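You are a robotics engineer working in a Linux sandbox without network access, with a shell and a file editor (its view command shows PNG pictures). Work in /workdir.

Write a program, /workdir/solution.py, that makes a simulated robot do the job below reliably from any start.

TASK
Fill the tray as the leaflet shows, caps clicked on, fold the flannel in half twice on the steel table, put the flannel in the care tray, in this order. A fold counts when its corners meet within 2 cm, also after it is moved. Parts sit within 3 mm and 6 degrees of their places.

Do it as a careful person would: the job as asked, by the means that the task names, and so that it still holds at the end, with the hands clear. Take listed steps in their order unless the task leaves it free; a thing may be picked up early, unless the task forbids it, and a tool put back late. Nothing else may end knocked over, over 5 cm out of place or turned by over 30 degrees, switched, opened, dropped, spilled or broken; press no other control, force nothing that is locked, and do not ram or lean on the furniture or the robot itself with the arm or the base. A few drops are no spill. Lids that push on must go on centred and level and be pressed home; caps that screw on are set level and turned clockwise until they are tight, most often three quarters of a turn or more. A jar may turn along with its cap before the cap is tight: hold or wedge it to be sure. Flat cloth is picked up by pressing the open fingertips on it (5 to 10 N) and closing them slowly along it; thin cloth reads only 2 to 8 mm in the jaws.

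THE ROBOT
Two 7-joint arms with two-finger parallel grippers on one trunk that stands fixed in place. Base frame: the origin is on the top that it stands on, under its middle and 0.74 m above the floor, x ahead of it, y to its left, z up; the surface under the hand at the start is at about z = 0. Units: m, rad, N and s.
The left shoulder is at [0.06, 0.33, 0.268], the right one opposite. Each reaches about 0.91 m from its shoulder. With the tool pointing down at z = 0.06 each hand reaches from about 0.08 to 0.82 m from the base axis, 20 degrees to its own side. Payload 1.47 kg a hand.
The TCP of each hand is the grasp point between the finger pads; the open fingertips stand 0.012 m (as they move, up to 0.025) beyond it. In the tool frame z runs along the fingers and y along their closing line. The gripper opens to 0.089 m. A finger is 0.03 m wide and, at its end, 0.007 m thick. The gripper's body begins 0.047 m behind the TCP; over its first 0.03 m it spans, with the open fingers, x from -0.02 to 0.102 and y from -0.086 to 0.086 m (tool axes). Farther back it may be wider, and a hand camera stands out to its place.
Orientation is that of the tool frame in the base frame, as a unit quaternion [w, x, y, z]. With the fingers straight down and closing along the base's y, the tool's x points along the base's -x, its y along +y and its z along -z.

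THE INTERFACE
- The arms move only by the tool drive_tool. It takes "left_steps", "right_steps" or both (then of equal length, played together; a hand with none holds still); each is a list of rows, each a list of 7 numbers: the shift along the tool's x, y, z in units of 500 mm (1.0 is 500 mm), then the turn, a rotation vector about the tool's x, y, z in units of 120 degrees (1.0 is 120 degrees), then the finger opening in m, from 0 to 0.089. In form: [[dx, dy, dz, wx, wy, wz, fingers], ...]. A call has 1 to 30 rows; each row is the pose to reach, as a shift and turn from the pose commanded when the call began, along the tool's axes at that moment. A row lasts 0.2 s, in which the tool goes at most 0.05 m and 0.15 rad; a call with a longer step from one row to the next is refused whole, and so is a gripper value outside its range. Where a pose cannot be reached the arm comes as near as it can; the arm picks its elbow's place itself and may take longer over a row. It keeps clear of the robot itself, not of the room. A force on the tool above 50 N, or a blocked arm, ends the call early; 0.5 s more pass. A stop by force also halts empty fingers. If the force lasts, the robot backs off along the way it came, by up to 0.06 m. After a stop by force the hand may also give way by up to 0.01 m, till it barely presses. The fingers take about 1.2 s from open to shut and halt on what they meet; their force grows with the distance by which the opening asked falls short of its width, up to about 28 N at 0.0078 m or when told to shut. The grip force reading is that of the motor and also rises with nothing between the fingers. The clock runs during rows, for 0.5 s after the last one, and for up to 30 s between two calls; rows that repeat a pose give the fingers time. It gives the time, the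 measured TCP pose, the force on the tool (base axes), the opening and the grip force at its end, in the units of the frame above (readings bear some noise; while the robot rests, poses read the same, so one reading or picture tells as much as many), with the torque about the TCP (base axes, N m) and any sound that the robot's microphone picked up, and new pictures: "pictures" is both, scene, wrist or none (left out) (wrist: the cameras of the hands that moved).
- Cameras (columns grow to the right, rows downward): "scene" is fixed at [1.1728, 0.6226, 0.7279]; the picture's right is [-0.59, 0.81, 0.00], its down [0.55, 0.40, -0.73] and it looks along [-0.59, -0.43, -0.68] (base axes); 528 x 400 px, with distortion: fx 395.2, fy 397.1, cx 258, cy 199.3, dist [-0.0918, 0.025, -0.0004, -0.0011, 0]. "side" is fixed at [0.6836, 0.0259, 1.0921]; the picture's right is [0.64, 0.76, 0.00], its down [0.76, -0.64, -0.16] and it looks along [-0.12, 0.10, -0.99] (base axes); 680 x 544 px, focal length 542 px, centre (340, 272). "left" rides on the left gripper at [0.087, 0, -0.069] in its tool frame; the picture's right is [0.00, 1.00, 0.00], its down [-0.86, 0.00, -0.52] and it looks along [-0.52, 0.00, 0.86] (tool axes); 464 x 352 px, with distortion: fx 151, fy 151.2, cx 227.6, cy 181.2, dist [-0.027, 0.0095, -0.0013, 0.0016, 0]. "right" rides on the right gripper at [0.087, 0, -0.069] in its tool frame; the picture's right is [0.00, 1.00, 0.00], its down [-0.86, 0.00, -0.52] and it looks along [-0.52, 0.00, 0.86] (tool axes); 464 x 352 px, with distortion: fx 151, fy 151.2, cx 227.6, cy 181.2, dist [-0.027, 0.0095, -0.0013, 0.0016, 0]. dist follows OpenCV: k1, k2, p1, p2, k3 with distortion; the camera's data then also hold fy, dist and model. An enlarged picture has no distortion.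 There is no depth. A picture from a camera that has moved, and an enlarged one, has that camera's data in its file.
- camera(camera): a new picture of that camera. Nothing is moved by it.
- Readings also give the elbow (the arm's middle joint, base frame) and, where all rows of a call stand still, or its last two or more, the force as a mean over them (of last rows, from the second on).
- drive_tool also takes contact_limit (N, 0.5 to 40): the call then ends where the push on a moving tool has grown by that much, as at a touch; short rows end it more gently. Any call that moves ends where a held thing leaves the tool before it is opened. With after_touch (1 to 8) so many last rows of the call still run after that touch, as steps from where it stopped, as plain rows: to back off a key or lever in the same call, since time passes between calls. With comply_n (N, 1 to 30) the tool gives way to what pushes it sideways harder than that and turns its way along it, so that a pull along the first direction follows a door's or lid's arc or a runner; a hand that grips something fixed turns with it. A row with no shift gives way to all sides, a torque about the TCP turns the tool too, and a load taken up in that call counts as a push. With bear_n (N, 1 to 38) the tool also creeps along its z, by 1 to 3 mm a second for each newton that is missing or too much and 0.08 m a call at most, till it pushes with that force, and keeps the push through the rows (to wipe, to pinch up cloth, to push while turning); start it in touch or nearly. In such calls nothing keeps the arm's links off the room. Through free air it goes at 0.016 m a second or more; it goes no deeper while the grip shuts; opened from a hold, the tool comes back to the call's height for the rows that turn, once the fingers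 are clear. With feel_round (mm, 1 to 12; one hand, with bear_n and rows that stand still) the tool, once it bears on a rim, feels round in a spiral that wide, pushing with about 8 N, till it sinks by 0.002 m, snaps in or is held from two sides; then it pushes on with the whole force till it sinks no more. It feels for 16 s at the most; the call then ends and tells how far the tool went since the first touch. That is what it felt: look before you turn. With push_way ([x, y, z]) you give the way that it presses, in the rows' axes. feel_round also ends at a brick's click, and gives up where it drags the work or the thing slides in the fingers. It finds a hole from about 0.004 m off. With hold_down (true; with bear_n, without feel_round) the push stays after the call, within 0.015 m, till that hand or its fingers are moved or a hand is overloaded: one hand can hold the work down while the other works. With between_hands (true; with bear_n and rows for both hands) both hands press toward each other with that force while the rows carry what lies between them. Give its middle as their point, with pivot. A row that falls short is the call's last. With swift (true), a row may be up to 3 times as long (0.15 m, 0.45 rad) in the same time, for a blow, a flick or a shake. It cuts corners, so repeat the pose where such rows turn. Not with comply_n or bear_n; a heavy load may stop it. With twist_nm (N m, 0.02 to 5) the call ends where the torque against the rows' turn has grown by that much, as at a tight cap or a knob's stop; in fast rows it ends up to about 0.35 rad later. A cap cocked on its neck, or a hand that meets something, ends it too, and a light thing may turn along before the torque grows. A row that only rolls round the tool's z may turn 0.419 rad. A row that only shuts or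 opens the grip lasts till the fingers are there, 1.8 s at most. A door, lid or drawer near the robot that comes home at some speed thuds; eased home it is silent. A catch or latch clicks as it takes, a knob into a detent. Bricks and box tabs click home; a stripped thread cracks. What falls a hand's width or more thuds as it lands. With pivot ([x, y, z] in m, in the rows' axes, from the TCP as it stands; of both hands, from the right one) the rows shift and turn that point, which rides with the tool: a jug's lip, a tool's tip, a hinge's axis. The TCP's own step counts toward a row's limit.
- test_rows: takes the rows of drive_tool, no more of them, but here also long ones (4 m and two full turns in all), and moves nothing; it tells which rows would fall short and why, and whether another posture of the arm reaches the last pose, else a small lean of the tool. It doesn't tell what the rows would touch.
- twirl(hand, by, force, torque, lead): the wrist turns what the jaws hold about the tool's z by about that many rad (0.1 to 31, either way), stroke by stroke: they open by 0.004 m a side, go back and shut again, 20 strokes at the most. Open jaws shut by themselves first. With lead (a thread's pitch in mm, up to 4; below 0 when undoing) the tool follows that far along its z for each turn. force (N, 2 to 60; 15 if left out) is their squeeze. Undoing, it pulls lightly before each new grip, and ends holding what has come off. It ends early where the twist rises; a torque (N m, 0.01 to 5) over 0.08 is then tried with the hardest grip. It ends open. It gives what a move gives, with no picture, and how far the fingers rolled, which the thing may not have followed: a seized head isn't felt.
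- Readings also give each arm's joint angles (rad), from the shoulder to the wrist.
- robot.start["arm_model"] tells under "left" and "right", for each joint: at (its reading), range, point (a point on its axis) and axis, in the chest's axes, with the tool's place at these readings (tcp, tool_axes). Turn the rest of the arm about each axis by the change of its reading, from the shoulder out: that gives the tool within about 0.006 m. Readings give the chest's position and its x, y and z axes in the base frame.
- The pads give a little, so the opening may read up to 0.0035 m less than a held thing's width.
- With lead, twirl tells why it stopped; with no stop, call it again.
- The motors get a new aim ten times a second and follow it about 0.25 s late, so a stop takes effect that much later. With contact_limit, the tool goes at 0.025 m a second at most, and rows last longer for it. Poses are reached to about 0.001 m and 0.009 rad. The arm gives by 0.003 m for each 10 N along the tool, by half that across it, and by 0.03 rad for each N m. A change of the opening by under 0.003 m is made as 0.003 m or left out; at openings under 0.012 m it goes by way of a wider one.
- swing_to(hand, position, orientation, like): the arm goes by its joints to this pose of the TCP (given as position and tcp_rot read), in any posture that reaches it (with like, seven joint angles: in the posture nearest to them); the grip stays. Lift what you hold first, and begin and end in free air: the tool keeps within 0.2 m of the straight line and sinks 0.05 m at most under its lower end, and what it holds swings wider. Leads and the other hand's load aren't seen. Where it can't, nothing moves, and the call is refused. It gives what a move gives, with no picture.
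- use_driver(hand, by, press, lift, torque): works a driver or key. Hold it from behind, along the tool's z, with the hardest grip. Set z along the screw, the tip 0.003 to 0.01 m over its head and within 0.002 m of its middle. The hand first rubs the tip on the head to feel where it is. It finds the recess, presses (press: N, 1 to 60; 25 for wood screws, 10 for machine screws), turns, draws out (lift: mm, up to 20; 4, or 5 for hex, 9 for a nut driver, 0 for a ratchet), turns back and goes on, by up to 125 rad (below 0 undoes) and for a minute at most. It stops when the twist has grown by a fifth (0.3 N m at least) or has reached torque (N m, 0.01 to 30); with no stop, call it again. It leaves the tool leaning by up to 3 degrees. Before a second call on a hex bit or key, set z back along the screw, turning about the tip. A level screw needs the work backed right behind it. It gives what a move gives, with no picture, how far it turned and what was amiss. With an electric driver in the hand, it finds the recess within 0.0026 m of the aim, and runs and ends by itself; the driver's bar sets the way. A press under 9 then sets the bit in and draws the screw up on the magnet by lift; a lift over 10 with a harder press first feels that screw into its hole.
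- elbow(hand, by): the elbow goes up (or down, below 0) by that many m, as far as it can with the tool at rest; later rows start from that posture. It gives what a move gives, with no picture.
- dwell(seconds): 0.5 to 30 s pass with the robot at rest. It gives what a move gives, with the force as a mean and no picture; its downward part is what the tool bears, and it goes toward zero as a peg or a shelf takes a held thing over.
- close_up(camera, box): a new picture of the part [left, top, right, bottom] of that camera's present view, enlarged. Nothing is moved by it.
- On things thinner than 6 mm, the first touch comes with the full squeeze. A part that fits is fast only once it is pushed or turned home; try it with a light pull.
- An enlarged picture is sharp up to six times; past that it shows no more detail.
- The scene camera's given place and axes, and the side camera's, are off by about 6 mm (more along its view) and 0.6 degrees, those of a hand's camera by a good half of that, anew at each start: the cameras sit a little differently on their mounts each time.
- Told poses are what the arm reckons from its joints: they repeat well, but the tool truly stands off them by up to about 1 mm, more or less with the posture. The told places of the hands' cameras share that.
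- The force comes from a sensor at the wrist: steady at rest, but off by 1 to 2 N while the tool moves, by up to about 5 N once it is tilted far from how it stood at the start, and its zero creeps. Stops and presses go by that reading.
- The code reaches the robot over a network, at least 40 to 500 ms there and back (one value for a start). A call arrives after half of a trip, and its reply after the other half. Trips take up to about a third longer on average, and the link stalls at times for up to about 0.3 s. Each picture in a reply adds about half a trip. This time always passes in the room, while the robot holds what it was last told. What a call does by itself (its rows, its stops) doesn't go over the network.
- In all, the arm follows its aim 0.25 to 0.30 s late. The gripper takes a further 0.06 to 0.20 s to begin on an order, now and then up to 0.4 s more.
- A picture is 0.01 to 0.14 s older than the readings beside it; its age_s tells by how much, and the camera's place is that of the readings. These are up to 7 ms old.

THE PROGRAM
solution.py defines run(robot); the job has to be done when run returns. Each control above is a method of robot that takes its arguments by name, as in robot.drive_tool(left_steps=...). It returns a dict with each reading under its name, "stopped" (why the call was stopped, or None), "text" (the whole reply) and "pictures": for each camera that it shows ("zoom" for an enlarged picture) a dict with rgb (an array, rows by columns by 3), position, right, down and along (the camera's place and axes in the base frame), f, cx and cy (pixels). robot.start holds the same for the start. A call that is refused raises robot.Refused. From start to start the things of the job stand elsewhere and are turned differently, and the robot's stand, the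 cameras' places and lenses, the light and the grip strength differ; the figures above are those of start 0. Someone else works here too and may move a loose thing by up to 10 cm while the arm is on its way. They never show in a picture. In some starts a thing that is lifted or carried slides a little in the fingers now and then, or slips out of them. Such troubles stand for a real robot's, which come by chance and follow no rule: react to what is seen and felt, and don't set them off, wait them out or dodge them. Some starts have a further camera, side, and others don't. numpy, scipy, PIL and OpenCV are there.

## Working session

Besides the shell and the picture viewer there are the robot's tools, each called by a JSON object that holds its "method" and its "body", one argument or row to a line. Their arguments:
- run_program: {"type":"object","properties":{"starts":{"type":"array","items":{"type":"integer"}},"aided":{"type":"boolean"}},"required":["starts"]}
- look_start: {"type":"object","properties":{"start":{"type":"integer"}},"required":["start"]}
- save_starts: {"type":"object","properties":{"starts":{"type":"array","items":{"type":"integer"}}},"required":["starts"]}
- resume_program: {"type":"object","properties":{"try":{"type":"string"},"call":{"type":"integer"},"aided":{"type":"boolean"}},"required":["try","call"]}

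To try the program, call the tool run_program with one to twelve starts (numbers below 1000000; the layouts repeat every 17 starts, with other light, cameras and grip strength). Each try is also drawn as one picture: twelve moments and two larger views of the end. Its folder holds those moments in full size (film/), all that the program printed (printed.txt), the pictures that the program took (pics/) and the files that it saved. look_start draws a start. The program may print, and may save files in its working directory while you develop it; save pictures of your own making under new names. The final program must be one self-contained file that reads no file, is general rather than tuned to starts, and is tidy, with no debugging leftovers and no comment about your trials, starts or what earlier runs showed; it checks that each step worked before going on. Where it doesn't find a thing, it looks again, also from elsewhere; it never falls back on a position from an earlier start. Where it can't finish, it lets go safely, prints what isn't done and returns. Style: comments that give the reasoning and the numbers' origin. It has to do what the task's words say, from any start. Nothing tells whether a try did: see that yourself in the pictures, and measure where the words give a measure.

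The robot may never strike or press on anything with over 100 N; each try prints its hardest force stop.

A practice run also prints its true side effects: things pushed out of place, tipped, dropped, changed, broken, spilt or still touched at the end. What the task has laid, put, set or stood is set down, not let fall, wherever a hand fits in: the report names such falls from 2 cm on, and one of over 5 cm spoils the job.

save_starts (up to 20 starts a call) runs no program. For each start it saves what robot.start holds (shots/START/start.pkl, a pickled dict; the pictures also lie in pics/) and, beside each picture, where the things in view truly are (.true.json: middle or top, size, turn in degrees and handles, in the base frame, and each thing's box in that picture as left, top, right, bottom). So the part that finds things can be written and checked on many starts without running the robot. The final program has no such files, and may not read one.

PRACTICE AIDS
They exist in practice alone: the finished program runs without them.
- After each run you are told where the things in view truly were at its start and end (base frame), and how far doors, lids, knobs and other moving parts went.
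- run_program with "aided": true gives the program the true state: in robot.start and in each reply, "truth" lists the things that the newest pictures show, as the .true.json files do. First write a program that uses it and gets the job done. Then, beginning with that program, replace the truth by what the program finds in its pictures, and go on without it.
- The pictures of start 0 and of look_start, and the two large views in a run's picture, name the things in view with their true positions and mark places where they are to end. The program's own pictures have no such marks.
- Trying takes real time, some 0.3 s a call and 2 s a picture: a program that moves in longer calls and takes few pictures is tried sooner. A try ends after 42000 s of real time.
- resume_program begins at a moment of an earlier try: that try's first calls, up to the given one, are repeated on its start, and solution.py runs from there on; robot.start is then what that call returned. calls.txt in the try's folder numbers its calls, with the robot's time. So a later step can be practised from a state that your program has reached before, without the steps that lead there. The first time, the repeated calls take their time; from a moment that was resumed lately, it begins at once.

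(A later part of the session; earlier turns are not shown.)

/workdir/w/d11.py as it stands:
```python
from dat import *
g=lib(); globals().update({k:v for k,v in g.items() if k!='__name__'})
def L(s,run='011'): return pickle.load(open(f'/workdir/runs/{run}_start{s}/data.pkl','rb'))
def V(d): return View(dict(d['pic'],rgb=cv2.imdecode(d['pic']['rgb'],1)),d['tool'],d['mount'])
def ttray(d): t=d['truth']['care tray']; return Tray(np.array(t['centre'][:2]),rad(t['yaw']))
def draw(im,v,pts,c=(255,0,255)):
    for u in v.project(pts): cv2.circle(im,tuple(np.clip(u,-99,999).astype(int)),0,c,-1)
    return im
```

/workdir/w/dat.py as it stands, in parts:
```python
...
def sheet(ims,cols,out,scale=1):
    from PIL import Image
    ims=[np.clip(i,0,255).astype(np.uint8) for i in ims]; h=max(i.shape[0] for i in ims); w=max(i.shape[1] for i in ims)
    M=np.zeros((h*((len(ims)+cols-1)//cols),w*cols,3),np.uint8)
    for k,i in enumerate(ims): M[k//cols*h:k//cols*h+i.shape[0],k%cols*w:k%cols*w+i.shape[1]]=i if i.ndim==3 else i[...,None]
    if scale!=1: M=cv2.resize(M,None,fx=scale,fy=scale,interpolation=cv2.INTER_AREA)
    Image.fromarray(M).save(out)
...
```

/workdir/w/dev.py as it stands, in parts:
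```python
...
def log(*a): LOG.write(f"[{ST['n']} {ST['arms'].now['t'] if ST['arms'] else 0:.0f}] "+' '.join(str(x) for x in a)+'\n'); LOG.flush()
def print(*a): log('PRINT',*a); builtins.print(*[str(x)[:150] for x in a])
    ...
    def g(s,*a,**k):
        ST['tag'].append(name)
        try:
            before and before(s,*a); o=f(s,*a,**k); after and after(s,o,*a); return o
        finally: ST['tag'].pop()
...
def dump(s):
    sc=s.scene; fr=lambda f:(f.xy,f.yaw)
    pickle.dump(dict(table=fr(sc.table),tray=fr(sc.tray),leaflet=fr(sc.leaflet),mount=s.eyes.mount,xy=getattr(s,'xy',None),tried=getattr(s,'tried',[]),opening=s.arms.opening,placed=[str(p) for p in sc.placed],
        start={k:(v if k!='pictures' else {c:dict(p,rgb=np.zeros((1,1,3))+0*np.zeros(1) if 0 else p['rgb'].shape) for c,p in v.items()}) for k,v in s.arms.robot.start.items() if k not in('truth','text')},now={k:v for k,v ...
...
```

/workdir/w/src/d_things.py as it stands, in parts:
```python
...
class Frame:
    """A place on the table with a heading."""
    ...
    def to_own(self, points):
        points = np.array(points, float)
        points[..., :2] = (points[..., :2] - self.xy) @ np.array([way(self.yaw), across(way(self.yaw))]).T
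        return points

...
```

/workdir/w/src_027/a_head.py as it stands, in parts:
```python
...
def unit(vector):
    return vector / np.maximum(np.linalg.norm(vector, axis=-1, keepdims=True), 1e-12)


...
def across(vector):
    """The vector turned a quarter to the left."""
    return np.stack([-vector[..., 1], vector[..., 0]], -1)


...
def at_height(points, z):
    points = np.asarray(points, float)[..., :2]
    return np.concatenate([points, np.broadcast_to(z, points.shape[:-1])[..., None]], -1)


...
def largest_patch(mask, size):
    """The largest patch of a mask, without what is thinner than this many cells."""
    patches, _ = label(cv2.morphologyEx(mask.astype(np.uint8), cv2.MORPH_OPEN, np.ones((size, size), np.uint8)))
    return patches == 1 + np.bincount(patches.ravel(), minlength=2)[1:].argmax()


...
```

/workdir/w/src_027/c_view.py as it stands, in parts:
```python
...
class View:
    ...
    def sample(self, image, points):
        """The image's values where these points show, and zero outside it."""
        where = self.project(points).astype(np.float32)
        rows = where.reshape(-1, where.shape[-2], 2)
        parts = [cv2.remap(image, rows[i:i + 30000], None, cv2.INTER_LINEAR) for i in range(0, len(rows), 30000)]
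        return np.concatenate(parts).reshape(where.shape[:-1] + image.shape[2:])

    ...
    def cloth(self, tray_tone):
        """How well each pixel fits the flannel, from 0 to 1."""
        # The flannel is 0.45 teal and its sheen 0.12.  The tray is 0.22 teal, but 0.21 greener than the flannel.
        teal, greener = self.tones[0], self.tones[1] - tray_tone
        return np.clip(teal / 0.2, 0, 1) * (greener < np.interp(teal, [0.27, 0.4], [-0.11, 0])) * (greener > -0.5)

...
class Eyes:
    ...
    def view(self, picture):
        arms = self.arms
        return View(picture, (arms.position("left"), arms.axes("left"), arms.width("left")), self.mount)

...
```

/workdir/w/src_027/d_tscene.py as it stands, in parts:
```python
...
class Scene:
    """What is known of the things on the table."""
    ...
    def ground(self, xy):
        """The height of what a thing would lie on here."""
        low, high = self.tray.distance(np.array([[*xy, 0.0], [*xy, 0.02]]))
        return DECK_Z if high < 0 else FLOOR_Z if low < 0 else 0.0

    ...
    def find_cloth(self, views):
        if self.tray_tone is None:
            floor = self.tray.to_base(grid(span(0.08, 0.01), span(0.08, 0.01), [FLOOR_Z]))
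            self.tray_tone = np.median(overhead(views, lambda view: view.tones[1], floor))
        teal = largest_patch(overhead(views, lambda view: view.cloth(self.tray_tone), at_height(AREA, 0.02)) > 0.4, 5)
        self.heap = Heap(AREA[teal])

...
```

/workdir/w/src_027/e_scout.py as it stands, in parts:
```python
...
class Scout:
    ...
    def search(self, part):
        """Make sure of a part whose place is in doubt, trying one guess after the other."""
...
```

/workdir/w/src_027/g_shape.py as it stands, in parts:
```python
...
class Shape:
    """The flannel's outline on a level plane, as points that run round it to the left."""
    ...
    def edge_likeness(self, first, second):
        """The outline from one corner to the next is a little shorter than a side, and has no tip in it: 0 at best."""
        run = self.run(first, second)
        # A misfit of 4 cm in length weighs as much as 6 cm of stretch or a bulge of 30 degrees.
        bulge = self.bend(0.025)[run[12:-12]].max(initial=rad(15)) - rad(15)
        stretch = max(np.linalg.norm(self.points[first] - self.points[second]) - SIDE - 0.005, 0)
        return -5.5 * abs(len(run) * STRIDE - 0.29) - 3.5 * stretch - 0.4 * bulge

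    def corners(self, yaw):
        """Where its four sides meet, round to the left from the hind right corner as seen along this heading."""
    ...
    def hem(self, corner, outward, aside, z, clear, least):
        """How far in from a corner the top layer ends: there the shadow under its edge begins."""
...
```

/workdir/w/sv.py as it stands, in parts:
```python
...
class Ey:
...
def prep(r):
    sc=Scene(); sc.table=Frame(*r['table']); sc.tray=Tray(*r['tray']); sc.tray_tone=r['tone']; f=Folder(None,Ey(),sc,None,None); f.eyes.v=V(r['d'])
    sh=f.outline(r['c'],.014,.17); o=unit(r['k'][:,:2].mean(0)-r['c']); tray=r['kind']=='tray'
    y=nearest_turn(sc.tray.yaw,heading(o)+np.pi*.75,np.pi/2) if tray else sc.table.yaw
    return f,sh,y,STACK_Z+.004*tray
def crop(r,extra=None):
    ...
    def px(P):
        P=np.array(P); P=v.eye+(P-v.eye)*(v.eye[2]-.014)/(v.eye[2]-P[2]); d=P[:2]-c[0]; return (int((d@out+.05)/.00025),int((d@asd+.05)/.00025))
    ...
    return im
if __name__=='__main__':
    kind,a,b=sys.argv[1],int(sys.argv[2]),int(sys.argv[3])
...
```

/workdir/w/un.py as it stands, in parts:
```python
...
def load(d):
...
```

View /tmp/a.png

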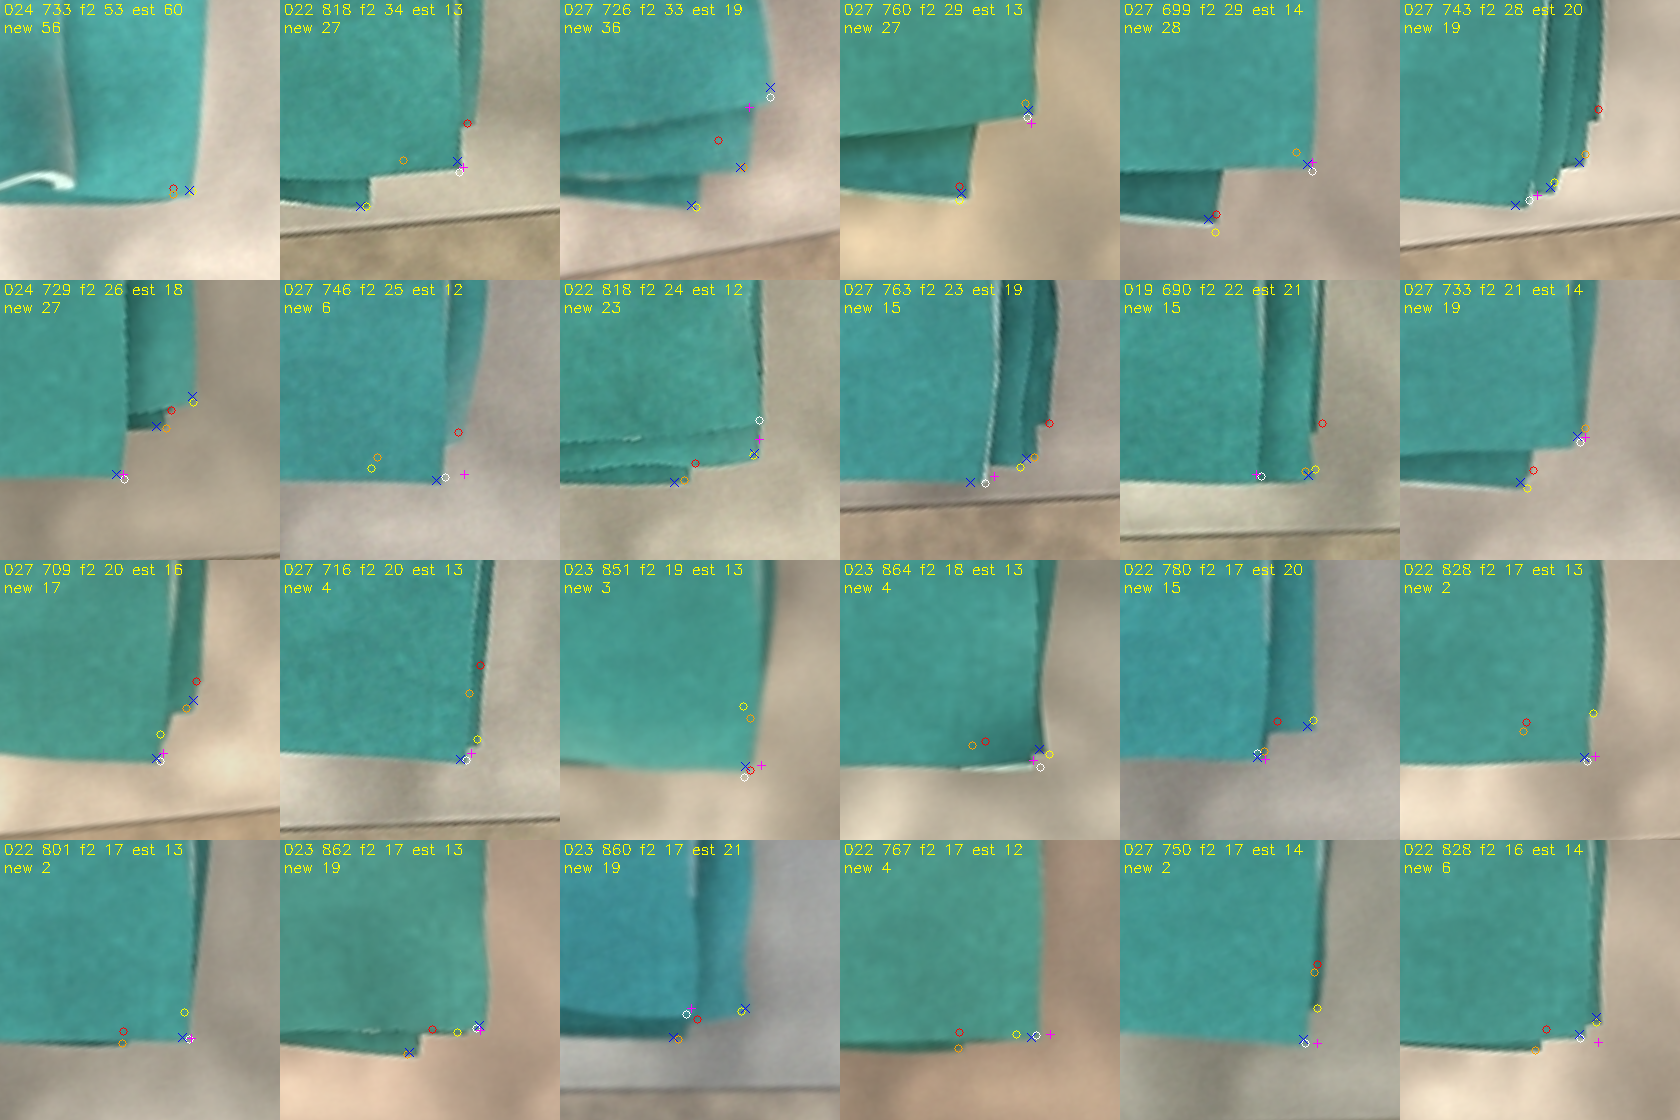

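```bash
cd /workdir/w; grep -n "def largest_patch" -A10 src/a_head.py; cat > sv2.py <<'E'
from sv import *
def tips(sh,y,z,sg=1.5):
    c=sh.corners(y); out=unit(c[0]+c[3]-c[1]-c[2]); asd=across(out)
    short=sh.hem(c[0],out,asd,z,.017,.022); narrow=sh.hem(c[0],asd,out,z,short+.006,.014)
    if sg==1.5: P=sh.points
    else:
        a=np.arange(-.05,.015,.0005); g=c[0]+a[:,None,None]*asd+a[None,:,None]*out
        m=largest_patch(sh.view.sample(sh.image,at_height(g,.014))>.5,3); ct=max(cv2.findContours(m.astype(np.uint8),cv2.RETR_EXTERNAL,cv2.CHAIN_APPROX_NONE)[0],key=len)
        P=gaussian_filter(g[ct[:,0,1],ct[:,0,0]],(sg*2,0),mode='wrap')
    s=(P-c[0])@(out+asd); pk=(s==maximum_filter(s,3,mode='wrap'))&(s>-.035)
    return c[0]-short*out-narrow*asd,P[pk]
def est(sh,y,z,**k):
    t,p=tips(sh,y,z,**k); P=np.r_[[t],p]; return cdist(P,P).max()
_i=Shape.__init__
def ini(s,v,im,xy,z): s.image=im; _i(s,v,im,xy,z)
Shape.__init__=ini
def extra(im,px,sh,y,z):
    t,p=tips(sh,y,z,.7); cv2.drawMarker(im,px([*t,z]),(255,0,255),0,9)
    for q in p: cv2.drawMarker(im,px([*q,.014]),(0,0,255),1,9)
    cv2.putText(im,f"new {est(sh,y,z,sg=.7)*1e3:.0f}",(3,32),0,.5,(255,255,0),1)
if __name__=='__main__':
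    for kind in('tray','f2'):
        o=[]
        for r in sorted([r for r in R if r['kind']==kind],key=lambda r:-r['spread']):
            f,sh,y,z=prep(r); o.append(f"{r['spread']*1e3:.0f}:{est(sh,y,z)*1e3:.0f}/{est(sh,y,z,sg=.7)*1e3:.0f}")
        print(kind,*o)
    Q=sorted([r for r in R if r['kind']=='tray'],key=lambda r:-r['spread']); Q=Q[:24]+[r for r in Q[24:] if est(*prep(r)[1:],sg=.7)>.019][:12]
    sheet([crop(r,extra) for r in Q],6,'/tmp/a.png')
E
python3 sv2.py
```

```text
116:def largest_patch(mask, size):
117-    """The largest patch of a mask, without what is thinner than this many cells."""
118-    patches, _ = label(cv2.morphologyEx(mask.astype(np.uint8), cv2.MORPH_OPEN, np.ones((size, size), np.uint8)))
119-    return patches == 1 + np.bincount(patches.ravel(), minlength=2)[1:].argmax()
120-
121-
122-def best(options):
123-    """Of (score, thing) pairs, the pair with the highest score."""
124-    return max(options, key=lambda option: option[0])
125-
126-
tray 35:28/28 31:30/30 28:13/19 28:23/23 24:6/7 23:13/22 23:12/24 23:13/14 23:71/71 23:17/19 22:18/20 22:20/19 21:24/24 21:21/21 21:6/8 21:15/16 20:19/20 20:12/13 20:4/5 20:13/13 20:73/73 20:20/20 20:18/19 20:15/16 19:10/11 19:3/23 19:13/15 19:20/20 18:5/5 18:12/11 18:19/19 18:13/13 17:4/5 17:3/4 17:5/8 17:15/15 17:5/6 17:4/4 17:3/4 17:13/14 17:5/19 16:14/14 16:3/5 16:8/17 16:14/16 16:15/15 16:5/5 16:7/9 15:6/14 15:74/74 15:13/13 15:8/9 15:6/8 15:4/5 14:79/79 14:76/77 14:12/13 14:13/12 13:14/14 13:10/11 13:8/9 13:11/11 13:13/13 13:7/13 12:6/6 12:12/12 12:12/12 11:11/11 11:10/10 11:2/3 10:6/7 10:3/5 10:8/9 9:5/6 9:6/6
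f2 53:56/56 34:25/34 33:27/32 29:27/26 29:28/28 28:14/28 26:25/26 25:6/12 24:6/20 23:13/21 22:15/16 21:19/19 20:15/15 20:4/5 19:3/3 18:3/4 17:14/15 17:2/11 17:2/3 17:17/18 17:15/16 17:2/3 17:2/2 16:3/5 16:12/13 16:2/3 15:1/7 15:1/16 15:14/15 15:3/3 15:14/14 15:8/8 14:12/13 14:8/8 14:7/7 14:5/10 14:13/13 14:8/8 14:8/10 14:8/8 13:12/12 13:10/11 13:2/13 13:10/11 13:10/10 13:7/13 13:10/11 12:7/7 12:3/11 12:1/1 12:3/12 12:6/6 12:9/11 11:9/10 11:0/1 11:1/8 11:11/12 10:9/10 10:3/3 9:8/9 9:3/8 8:2/2 8:4/6 8:5/6 8:3/5 8:4/5 7:2/4 7:4/5 7:2/3 6:2/3 6:3/3 5:3/4
```

View /tmp/a.png

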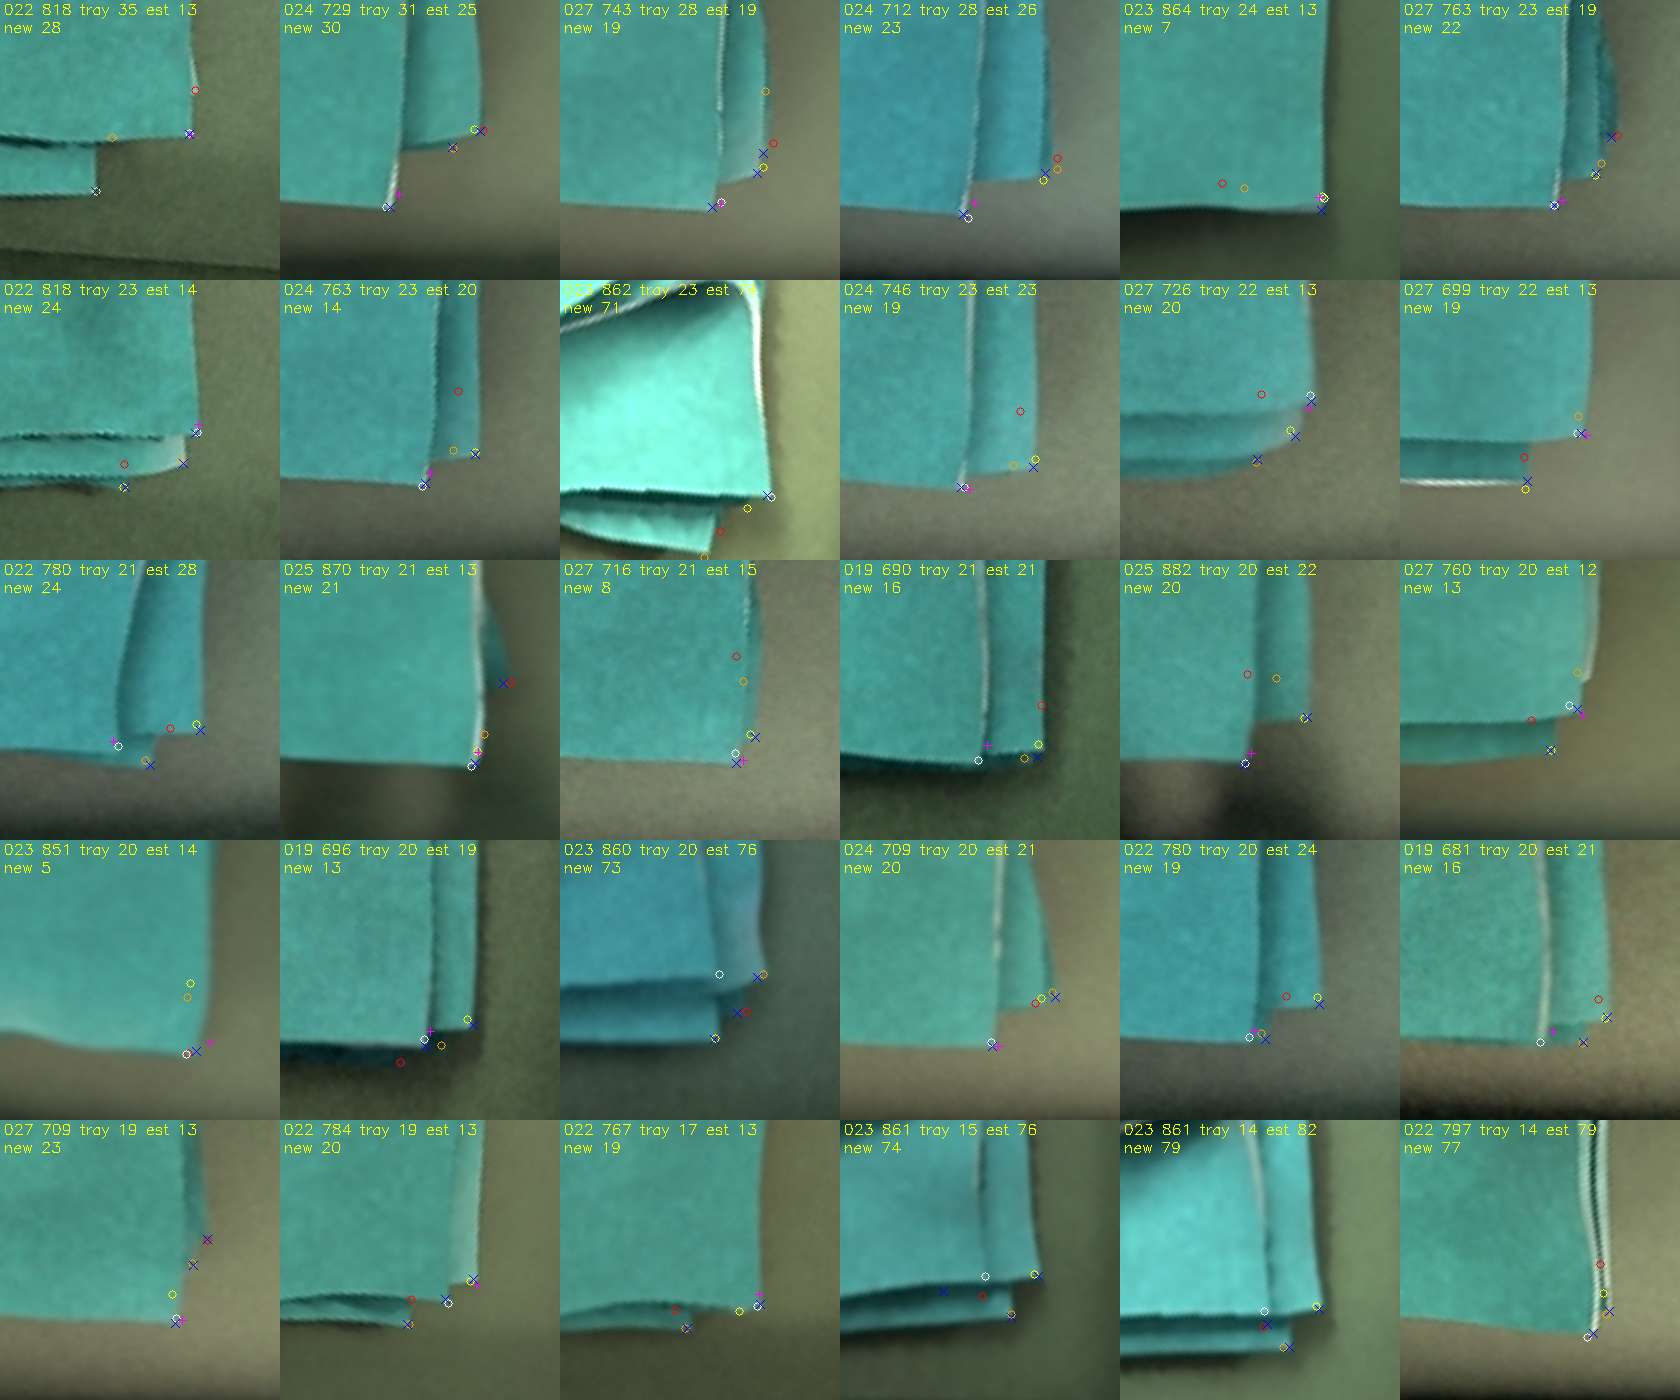

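```bash
cd /workdir/w; cat > sp.py <<'E'
"dataset of looks that were followed by a spread, with truth"
from d11 import *
import re
from multiprocessing import Pool
def job(a):
    run,s=a; out=[]; D=L(s,run); fs=sorted(glob.glob(f'/workdir/runs/{run}_start{s}/state_*.pkl'))
    if not fs: return out
    S=pickle.load(open(fs[0],'rb')); sc=Scene(); sc.table=Frame(*S['table']); sc.tray=ttray(D[8]); sc.find_cloth([V(d) for d in D[:9]])
    LL=open(f'/workdir/runs/{run}_start{s}/log.txt').read().splitlines(); first=True
    for i,l in enumerate(LL[:-1]):
        if '] look ' not in l or not re.search(r'\] (spread|peel)$',LL[i+1]): continue
        n=int(l[1:].split()[0]); d=[d for d in D if d['n']<=n and d['tag'].endswith('look')][-1]; t=d['truth'].get('flannel')
        if not t or sc.ground(t['centre'][:2]): continue
        nx=[m for m in LL[i+1:] if '] look ' in m]; v=V(d)
        try: sh=Shape(v,v.cloth(sc.tray_tone),np.array(t['centre'][:2]),.004)
        except Trouble: continue
        sh.view=None; sh.tips
        tp=[m for m in LL[i+1:i+4] if ' tips ' in m]
        out.append(dict(run=run,s=s,n=n,first=first,act=LL[i+1].split()[-1],pts=sh.points,area=sh.area/.09,k=np.array(t['own_corners']),after=float(re.search(r'area (\S+)',nx[0]).group(1)) if nx else None,tips=tp[0] if tp else '',d=d,table=S['table'])); first=False
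    return out
if __name__=='__main__':
    jobs=[(f.split('/')[-1][:3],f.split('start')[1]) for r in sys.argv[1:] for f in sorted(glob.glob(f'/workdir/runs/{r}_start*'))]
    R=sum(Pool(2).map(job,jobs),[]); pickle.dump(R,open('/workdir/w/spreads.pkl','wb')); print(len(R),sum(not r['first'] for r in R))
E
python3 sp.py 018 019 022 023 024 025 027; cat > sp2.py <<'E'
from d11 import *
import re
R=pickle.load(open('/workdir/w/spreads.pkl','rb'))
def mk(r):
    sh=Shape.__new__(Shape); sh.points=r['pts']; sh.area=r['area']*.09; return sh
def label(r,sh):
    k=r['k'][:,:2]; o={}
    for i in sh.tips:
        d=np.linalg.norm(k-sh.points[i],axis=1); j=np.argsort(d); o[i]=(j[0] if d[j[0]]<.022 else -1, d[j[1]]<.05)
    return o
def good(l,a,b): return l[a][0]>=0 and l[b][0]>=0 and (l[a][0]-l[b][0])%2==1 and not l[a][1] and not l[b][1]
def pairs(sh): return [(a,b) for a,b in permutations(sh.tips,2) if np.linalg.norm(sh.points[a]-sh.points[b])>.16]
if __name__=='__main__':
    for r in R:
        if r['act']!='spread' or r['area']>.95 or (r['first'] and (r['after'] or 0)>.95): continue
        sh=mk(r); l=label(r,sh); P=sorted(pairs(sh),key=lambda p:-(sh.tips[p[0]]+sh.tips[p[1]]+sh.edge_likeness(*p)))
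        T=Frame(*r['table']); ch=[np.array(eval(x))/1e3 for x in re.findall(r'\((\[.*?\])',r['tips'])]
        ci=[min(sh.tips,key=lambda i:np.linalg.norm(T.to_own(sh.points[i])-c)) for c in ch]
        print(r['run'],r['s'],r['n'],'%.2f'%r['area'],'->',r['after'],'true tips',sum(v[0]>=0 and not v[1] for v in l.values()),'/',len(l),'ranks',[i for i,p in enumerate(P) if good(l,*p)][:3],'chosen',[int(l[i][0]) if not l[i][1] else 'D' for i in ci],'GOOD' if len(ci)==2 and good(l,*ci) else '')
E
python3 sp2.py
```

```text
264 183
018 546 43 0.38 -> 0.45 true tips 2 / 4 ranks [0, 6] chosen [3, 2] GOOD
018 546 61 0.45 -> 0.05 true tips 2 / 5 ranks [0, 8] chosen [3, -1] 
018 546 118 0.05 -> 0.05 true tips 1 / 5 ranks [] chosen [1] 
018 546 300 0.05 -> 0.05 true tips 1 / 5 ranks [] chosen [-1] 
018 546 331 0.06 -> None true tips 1 / 5 ranks [] chosen [1] 
018 556 148 0.23 -> 0.31 true tips 2 / 6 ranks [] chosen [2, -1] 
018 556 185 0.32 -> 0.62 true tips 2 / 4 ranks [0, 6] chosen [2, -1] 
018 556 205 0.62 -> 0.76 true tips 3 / 5 ranks [0, 2, 7] chosen [-1, 1] 
018 556 225 0.76 -> None true tips 3 / 4 ranks [0, 1, 8] chosen [1, 2] GOOD
018 559 186 0.44 -> 0.61 true tips 2 / 5 ranks [1, 10] chosen [-1, 0] 
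018 559 208 0.61 -> 0.99 true tips 2 / 4 ranks [0, 5] chosen [0, 1] GOOD
018 563 151 0.27 -> 0.36 true tips 0 / 5 ranks [] chosen [-1, 'D'] 
018 563 188 0.48 -> 0.8 true tips 2 / 4 ranks [1, 8] chosen [-1, 3] 
018 563 210 0.80 -> 0.99 true tips 3 / 4 ranks [1, 2, 8] chosen [3, 0] GOOD
018 563 270 0.50 -> None true tips 4 / 5 ranks [0, 1, 2] chosen [2, 3] GOOD
018 573 117 0.28 -> 0.22 true tips 0 / 4 ranks [] chosen [-1, -1] 
018 573 140 0.22 -> 0.22 true tips 2 / 5 ranks [] chosen [0, -1] 
018 573 176 0.34 -> 0.78 true tips 1 / 6 ranks [] chosen [2, -1] 
018 573 196 0.78 -> 0.67 true tips 3 / 4 ranks [0, 1, 8] chosen [-1, 1] 
018 573 219 0.67 -> 1.0 true tips 3 / 5 ranks [0, 1, 12] chosen [1, 2] GOOD
018 576 184 0.50 -> 0.74 true tips 2 / 4 ranks [0, 6] chosen [3, -1] 
018 576 207 0.74 -> 0.7 true tips 3 / 4 ranks [0, 1, 9] chosen [-1, 2] 
018 576 224 0.70 -> 0.78 true tips 3 / 4 ranks [0, 2, 9] chosen [3, -1] 
018 576 244 0.78 -> None true tips 3 / 4 ranks [0, 1, 9] chosen [3, 1] 
018 580 151 0.26 -> 0.27 true tips 1 / 5 ranks [] chosen [2, -1] 
018 580 189 0.57 -> 0.67 true tips 3 / 6 ranks [0, 1, 15] chosen [2, -1] 
018 580 209 0.67 -> 0.99 true tips 3 / 4 ranks [0, 1, 7] chosen [0, 1] GOOD
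018 590 154 0.45 -> 0.46 true tips 3 / 5 ranks [0, 2, 10] chosen [0, 1] GOOD
018 590 191 0.48 -> 0.57 true tips 3 / 4 ranks [0, 1, 6] chosen [2, 0] 
018 590 212 0.57 -> 0.53 true tips 3 / 3 ranks [0, 1, 4] chosen [2, 0] 
018 590 246 0.48 -> 0.51 true tips 2 / 5 ranks [] chosen [2, 0] 
018 590 266 0.51 -> None true tips 4 / 5 ranks [0, 1, 2] chosen [0, 1] GOOD
018 593 185 0.35 -> 0.62 true tips 2 / 5 ranks [] chosen [-1, -1] 
018 593 205 0.62 -> 0.82 true tips 3 / 4 ranks [0, 1, 8] chosen [0, 1] GOOD
018 593 228 0.82 -> None true tips 3 / 4 ranks [0, 1, 8] chosen [1, 2] GOOD
018 597 135 0.56 -> 0.97 true tips 2 / 5 ranks [] chosen [2, -1] 
018 607 132 0.44 -> 0.71 true tips 3 / 6 ranks [1, 3, 17] chosen [-1, 3] 
018 607 154 0.71 -> 0.99 true tips 3 / 5 ranks [4, 5, 15] chosen [3, -1] 
018 610 135 0.48 -> 0.98 true tips 3 / 5 ranks [0, 10] chosen [2, 3] GOOD
019 682 307 0.52 -> 0.99 true tips 2 / 5 ranks [0, 12] chosen [1, 2] GOOD
019 687 230 0.24 -> 0.94 true tips 2 / 5 ranks [] chosen [-1, 2] 
019 687 252 0.94 -> 0.95 true tips 3 / 4 ranks [0, 1, 8] chosen [-1, 1] 
019 687 272 0.95 -> 0.47 true tips 3 / 4 ranks [0, 1, 8] chosen [3, 1] 
019 687 293 0.47 -> 0.87 true tips 3 / 6 ranks [0, 16] chosen [2, 1] GOOD
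019 687 313 0.87 -> 0.5 true tips 4 / 4 ranks [0, 1, 2] chosen [2, 0] 
019 687 364 0.36 -> 0.45 true tips 1 / 4 ranks [] chosen [-1, 0] 
019 687 386 0.45 -> 0.99 true tips 2 / 4 ranks [0, 5] chosen [0, 3] GOOD
019 694 298 0.41 -> 0.58 true tips 1 / 4 ranks [] chosen [0, -1] 
019 694 319 0.58 -> 0.71 true tips 2 / 6 ranks [0, 17] chosen [0, 1] GOOD
019 694 339 0.71 -> 0.42 true tips 2 / 4 ranks [] chosen [-1, -1] 
019 694 361 0.42 -> 0.4 true tips 1 / 6 ranks [] chosen [-1, 2] 
019 694 382 0.40 -> None true tips 1 / 6 ranks [] chosen [-1, -1] 
019 696 214 0.24 -> 0.89 true tips 2 / 5 ranks [] chosen [-1, 2] 
019 696 235 0.89 -> 0.99 true tips 3 / 4 ranks [0, 1, 8] chosen [2, 1] GOOD
022 794 143 0.41 -> 0.55 true tips 2 / 5 ranks [] chosen [-1, 1] 
022 794 165 0.55 -> 0.51 true tips 3 / 4 ranks [0, 1, 6] chosen [2, 3] GOOD
022 794 199 0.41 -> 0.53 true tips 2 / 6 ranks [] chosen [-1, -1] 
022 794 219 0.53 -> 0.6 true tips 3 / 5 ranks [2, 12] chosen [-1, -1] 
022 794 239 0.60 -> 0.59 true tips 2 / 5 ranks [0, 12] chosen [3, 0] GOOD
022 794 260 0.59 -> None true tips 2 / 5 ranks [0, 12] chosen [-1, -1] 
022 797 145 0.37 -> 0.43 true tips 1 / 5 ranks [] chosen [2, -1] 
022 797 165 0.43 -> 0.94 true tips 2 / 4 ranks [0, 7] chosen [2, 1] GOOD
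022 797 187 0.94 -> 0.99 true tips 3 / 4 ranks [0, 1, 8] chosen [1, -1] 
022 811 145 0.48 -> 0.51 true tips 0 / 4 ranks [] chosen ['D', 'D'] 
022 811 167 0.51 -> 0.44 true tips 0 / 4 ranks [] chosen [-1, -1] 
022 811 201 0.24 -> 0.4 true tips 0 / 6 ranks [] chosen [-1, 'D'] 
022 811 223 0.40 -> 0.68 true tips 2 / 5 ranks [0, 11] chosen [0, 3] GOOD
022 811 243 0.68 -> 0.61 true tips 3 / 4 ranks [0, 1, 9] chosen [0, 1] GOOD
022 811 265 0.61 -> None true tips 0 / 4 ranks [] chosen [-1, -1] 
022 814 43 0.39 -> 0.92 true tips 3 / 6 ranks [0, 6, 12] chosen [3, 2] GOOD
022 814 65 0.92 -> 0.99 true tips 4 / 4 ranks [0, 1, 2] chosen [2, 1] GOOD
022 814 163 0.53 -> 0.99 true tips 3 / 5 ranks [0, 11] chosen [1, 0] GOOD
022 818 143 0.48 -> 0.91 true tips 2 / 7 ranks [] chosen [-1, 3] 
022 818 165 0.91 -> 0.99 true tips 2 / 4 ranks [0, 8] chosen [3, 0] GOOD
022 828 143 0.33 -> 0.65 true tips 2 / 6 ranks [5, 17] chosen [-1, -1] 
022 828 163 0.65 -> 0.67 true tips 3 / 5 ranks [0, 1, 12] chosen [3, 0] GOOD
022 828 182 0.67 -> 0.37 true tips 3 / 5 ranks [0, 1, 14] chosen [2, 3] GOOD
022 828 205 0.37 -> 0.7 true tips 3 / 4 ranks [0, 1, 7] chosen [3, 0] GOOD
022 828 225 0.70 -> 0.99 true tips 3 / 4 ranks [1, 2, 9] chosen [0, 1] GOOD
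022 831 144 0.45 -> 0.48 true tips 2 / 5 ranks [] chosen [-1, -1] 
022 831 166 0.48 -> 0.55 true tips 3 / 5 ranks [0, 10] chosen [1, 0] GOOD
022 831 202 0.43 -> 0.6 true tips 1 / 4 ranks [] chosen [-1, -1] 
022 831 222 0.60 -> 0.81 true tips 3 / 5 ranks [0, 11] chosen [1, 0] GOOD
022 831 244 0.81 -> 0.94 true tips 3 / 4 ranks [0, 1, 9] chosen [0, 3] GOOD
022 831 264 0.94 -> 0.99 true tips 3 / 4 ranks [0, 1, 8] chosen [3, 2] GOOD
023 851 331 0.33 -> 0.26 true tips 1 / 4 ranks [] chosen [2, 'D'] 
023 851 357 0.26 -> 0.33 true tips 2 / 4 ranks [] chosen [2, -1] 
023 851 391 0.42 -> 0.64 true tips 1 / 5 ranks [] chosen [-1, 1] 
023 851 413 0.64 -> None true tips 2 / 5 ranks [0, 11] chosen [1, 0] GOOD
023 856 329 0.44 -> 0.46 true tips 2 / 6 ranks [] chosen [-1, 3] 
023 856 352 0.46 -> 0.59 true tips 2 / 6 ranks [] chosen [-1, 3] 
023 856 387 0.50 -> 0.67 true tips 2 / 4 ranks [] chosen [2, -1] 
023 856 407 0.67 -> 0.54 true tips 2 / 6 ranks [] chosen [-1, 0] 
023 856 442 0.34 -> None true tips 2 / 6 ranks [4, 15] chosen [-1, 3] 
023 857 226 0.24 -> 0.95 true tips 2 / 5 ranks [] chosen [-1, 2] 
023 857 272 0.79 -> 0.99 true tips 4 / 4 ranks [0, 1, 2] chosen [0, 1] GOOD
023 860 302 0.37 -> 0.37 true tips 1 / 7 ranks [] chosen [-1, -1] 
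023 860 324 0.37 -> 0.38 true tips 0 / 5 ranks [] chosen ['D', -1] 
023 860 363 0.36 -> 0.65 true tips 1 / 4 ranks [] chosen [2, -1] 
023 860 384 0.65 -> None true tips 1 / 4 ranks [] chosen [2, -1] 
023 861 456 0.33 -> None true tips 2 / 5 ranks [] chosen [-1, 3] 
023 862 310 0.48 -> 0.99 true tips 0 / 5 ranks [] chosen ['D', 'D'] 
023 862 384 0.39 -> 0.63 true tips 2 / 4 ranks [] chosen [-1, 2] 
023 862 405 0.63 -> 0.76 true tips 2 / 5 ranks [1, 16] chosen [2, 1] GOOD
023 862 428 0.76 -> None true tips 3 / 4 ranks [0, 2, 9] chosen [1, 0] GOOD
023 865 289 0.50 -> 0.92 true tips 2 / 5 ranks [] chosen [2, -1] 
023 865 309 0.92 -> 0.8 true tips 3 / 5 ranks [0, 1, 12] chosen [2, 1] GOOD
023 865 331 0.80 -> 0.98 true tips 4 / 4 ranks [0, 1, 2] chosen [1, 0] GOOD
023 865 380 0.49 -> 0.98 true tips 2 / 4 ranks [] chosen [-1, 0] 
025 867 257 0.30 -> 0.95 true tips 1 / 6 ranks [] chosen [3, -1] 
025 867 278 0.95 -> 0.99 true tips 4 / 4 ranks [0, 1, 2] chosen [2, 1] GOOD
025 883 222 0.24 -> 0.92 true tips 2 / 5 ranks [] chosen [-1, 2] 
025 883 244 0.92 -> 1.0 true tips 3 / 4 ranks [0, 1, 8] chosen [2, 1] GOOD
027 699 163 0.58 -> 0.6 true tips 1 / 4 ranks [] chosen [-1, -1] 
027 699 183 0.60 -> 0.62 true tips 3 / 5 ranks [0, 3, 11] chosen [-1, -1] 
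027 699 205 0.62 -> 0.62 true tips 3 / 5 ranks [0, 1, 12] chosen [2, -1] 
027 699 226 0.62 -> 0.65 true tips 3 / 5 ranks [0, 1, 11] chosen [-1, 3] 
027 699 251 0.65 -> 0.83 true tips 3 / 4 ranks [0, 1, 6] chosen [3, 2] GOOD
027 699 271 0.83 -> 0.84 true tips 3 / 4 ranks [0, 1, 9] chosen [2, -1] 
027 699 294 0.84 -> None true tips 3 / 4 ranks [0, 2, 9] chosen [2, -1] 
027 709 182 0.45 -> 0.48 true tips 1 / 4 ranks [] chosen ['D', 3] 
027 709 203 0.48 -> 0.51 true tips 1 / 4 ranks [] chosen [-1, -1] 
027 709 223 0.51 -> 0.52 true tips 0 / 5 ranks [] chosen ['D', 'D'] 
027 709 244 0.52 -> 0.52 true tips 0 / 6 ranks [] chosen [-1, -1] 
027 712 183 0.45 -> 0.49 true tips 1 / 4 ranks [] chosen [2, 'D'] 
027 712 204 0.49 -> 0.5 true tips 2 / 5 ranks [] chosen [-1, -1] 
027 712 224 0.50 -> 0.52 true tips 0 / 5 ranks [] chosen ['D', 'D'] 
027 712 244 0.52 -> 0.54 true tips 0 / 5 ranks [] chosen [-1, -1] 
027 712 278 0.27 -> 0.69 true tips 2 / 6 ranks [2, 15] chosen [-1, -1] 
027 712 298 0.69 -> None true tips 3 / 4 ranks [0, 1, 8] chosen [2, 1] GOOD
027 726 182 0.33 -> 0.73 true tips 0 / 6 ranks [] chosen [-1, -1] 
027 726 202 0.73 -> 0.98 true tips 2 / 5 ranks [0, 12] chosen [3, 0] GOOD
027 729 185 0.36 -> 0.56 true tips 2 / 6 ranks [1, 15] chosen [-1, -1] 
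027 729 209 0.56 -> 0.7 true tips 2 / 5 ranks [] chosen [2, -1] 
027 729 230 0.70 -> 0.79 true tips 2 / 3 ranks [] chosen [2, -1] 
027 729 252 0.79 -> 0.99 true tips 3 / 4 ranks [0, 2, 8] chosen [1, 0] GOOD
027 743 183 0.34 -> 0.42 true tips 2 / 5 ranks [] chosen [3, -1] 
027 743 205 0.42 -> 0.5 true tips 2 / 6 ranks [] chosen ['D', 0] 
027 743 225 0.50 -> 0.5 true tips 1 / 4 ranks [] chosen ['D', -1] 
027 743 249 0.50 -> 0.49 true tips 2 / 5 ranks [] chosen ['D', 2] 
027 743 283 0.40 -> None true tips 2 / 5 ranks [] chosen [0, -1] 
027 746 82 0.93 -> 0.99 true tips 4 / 5 ranks [0, 1, 2] chosen [3, 2] GOOD
027 760 85 0.90 -> 0.99 true tips 4 / 5 ranks [0, 1, 2] chosen [3, 2] GOOD
027 760 204 0.40 -> 0.51 true tips 1 / 4 ranks [] chosen [-1, -1] 
027 760 225 0.51 -> 0.99 true tips 0 / 4 ranks [] chosen ['D', 'D'] 
027 763 204 0.44 -> 0.57 true tips 1 / 5 ranks [] chosen [-1, 0] 
027 763 226 0.57 -> 0.96 true tips 3 / 5 ranks [1, 3, 12] chosen [0, -1] 
```

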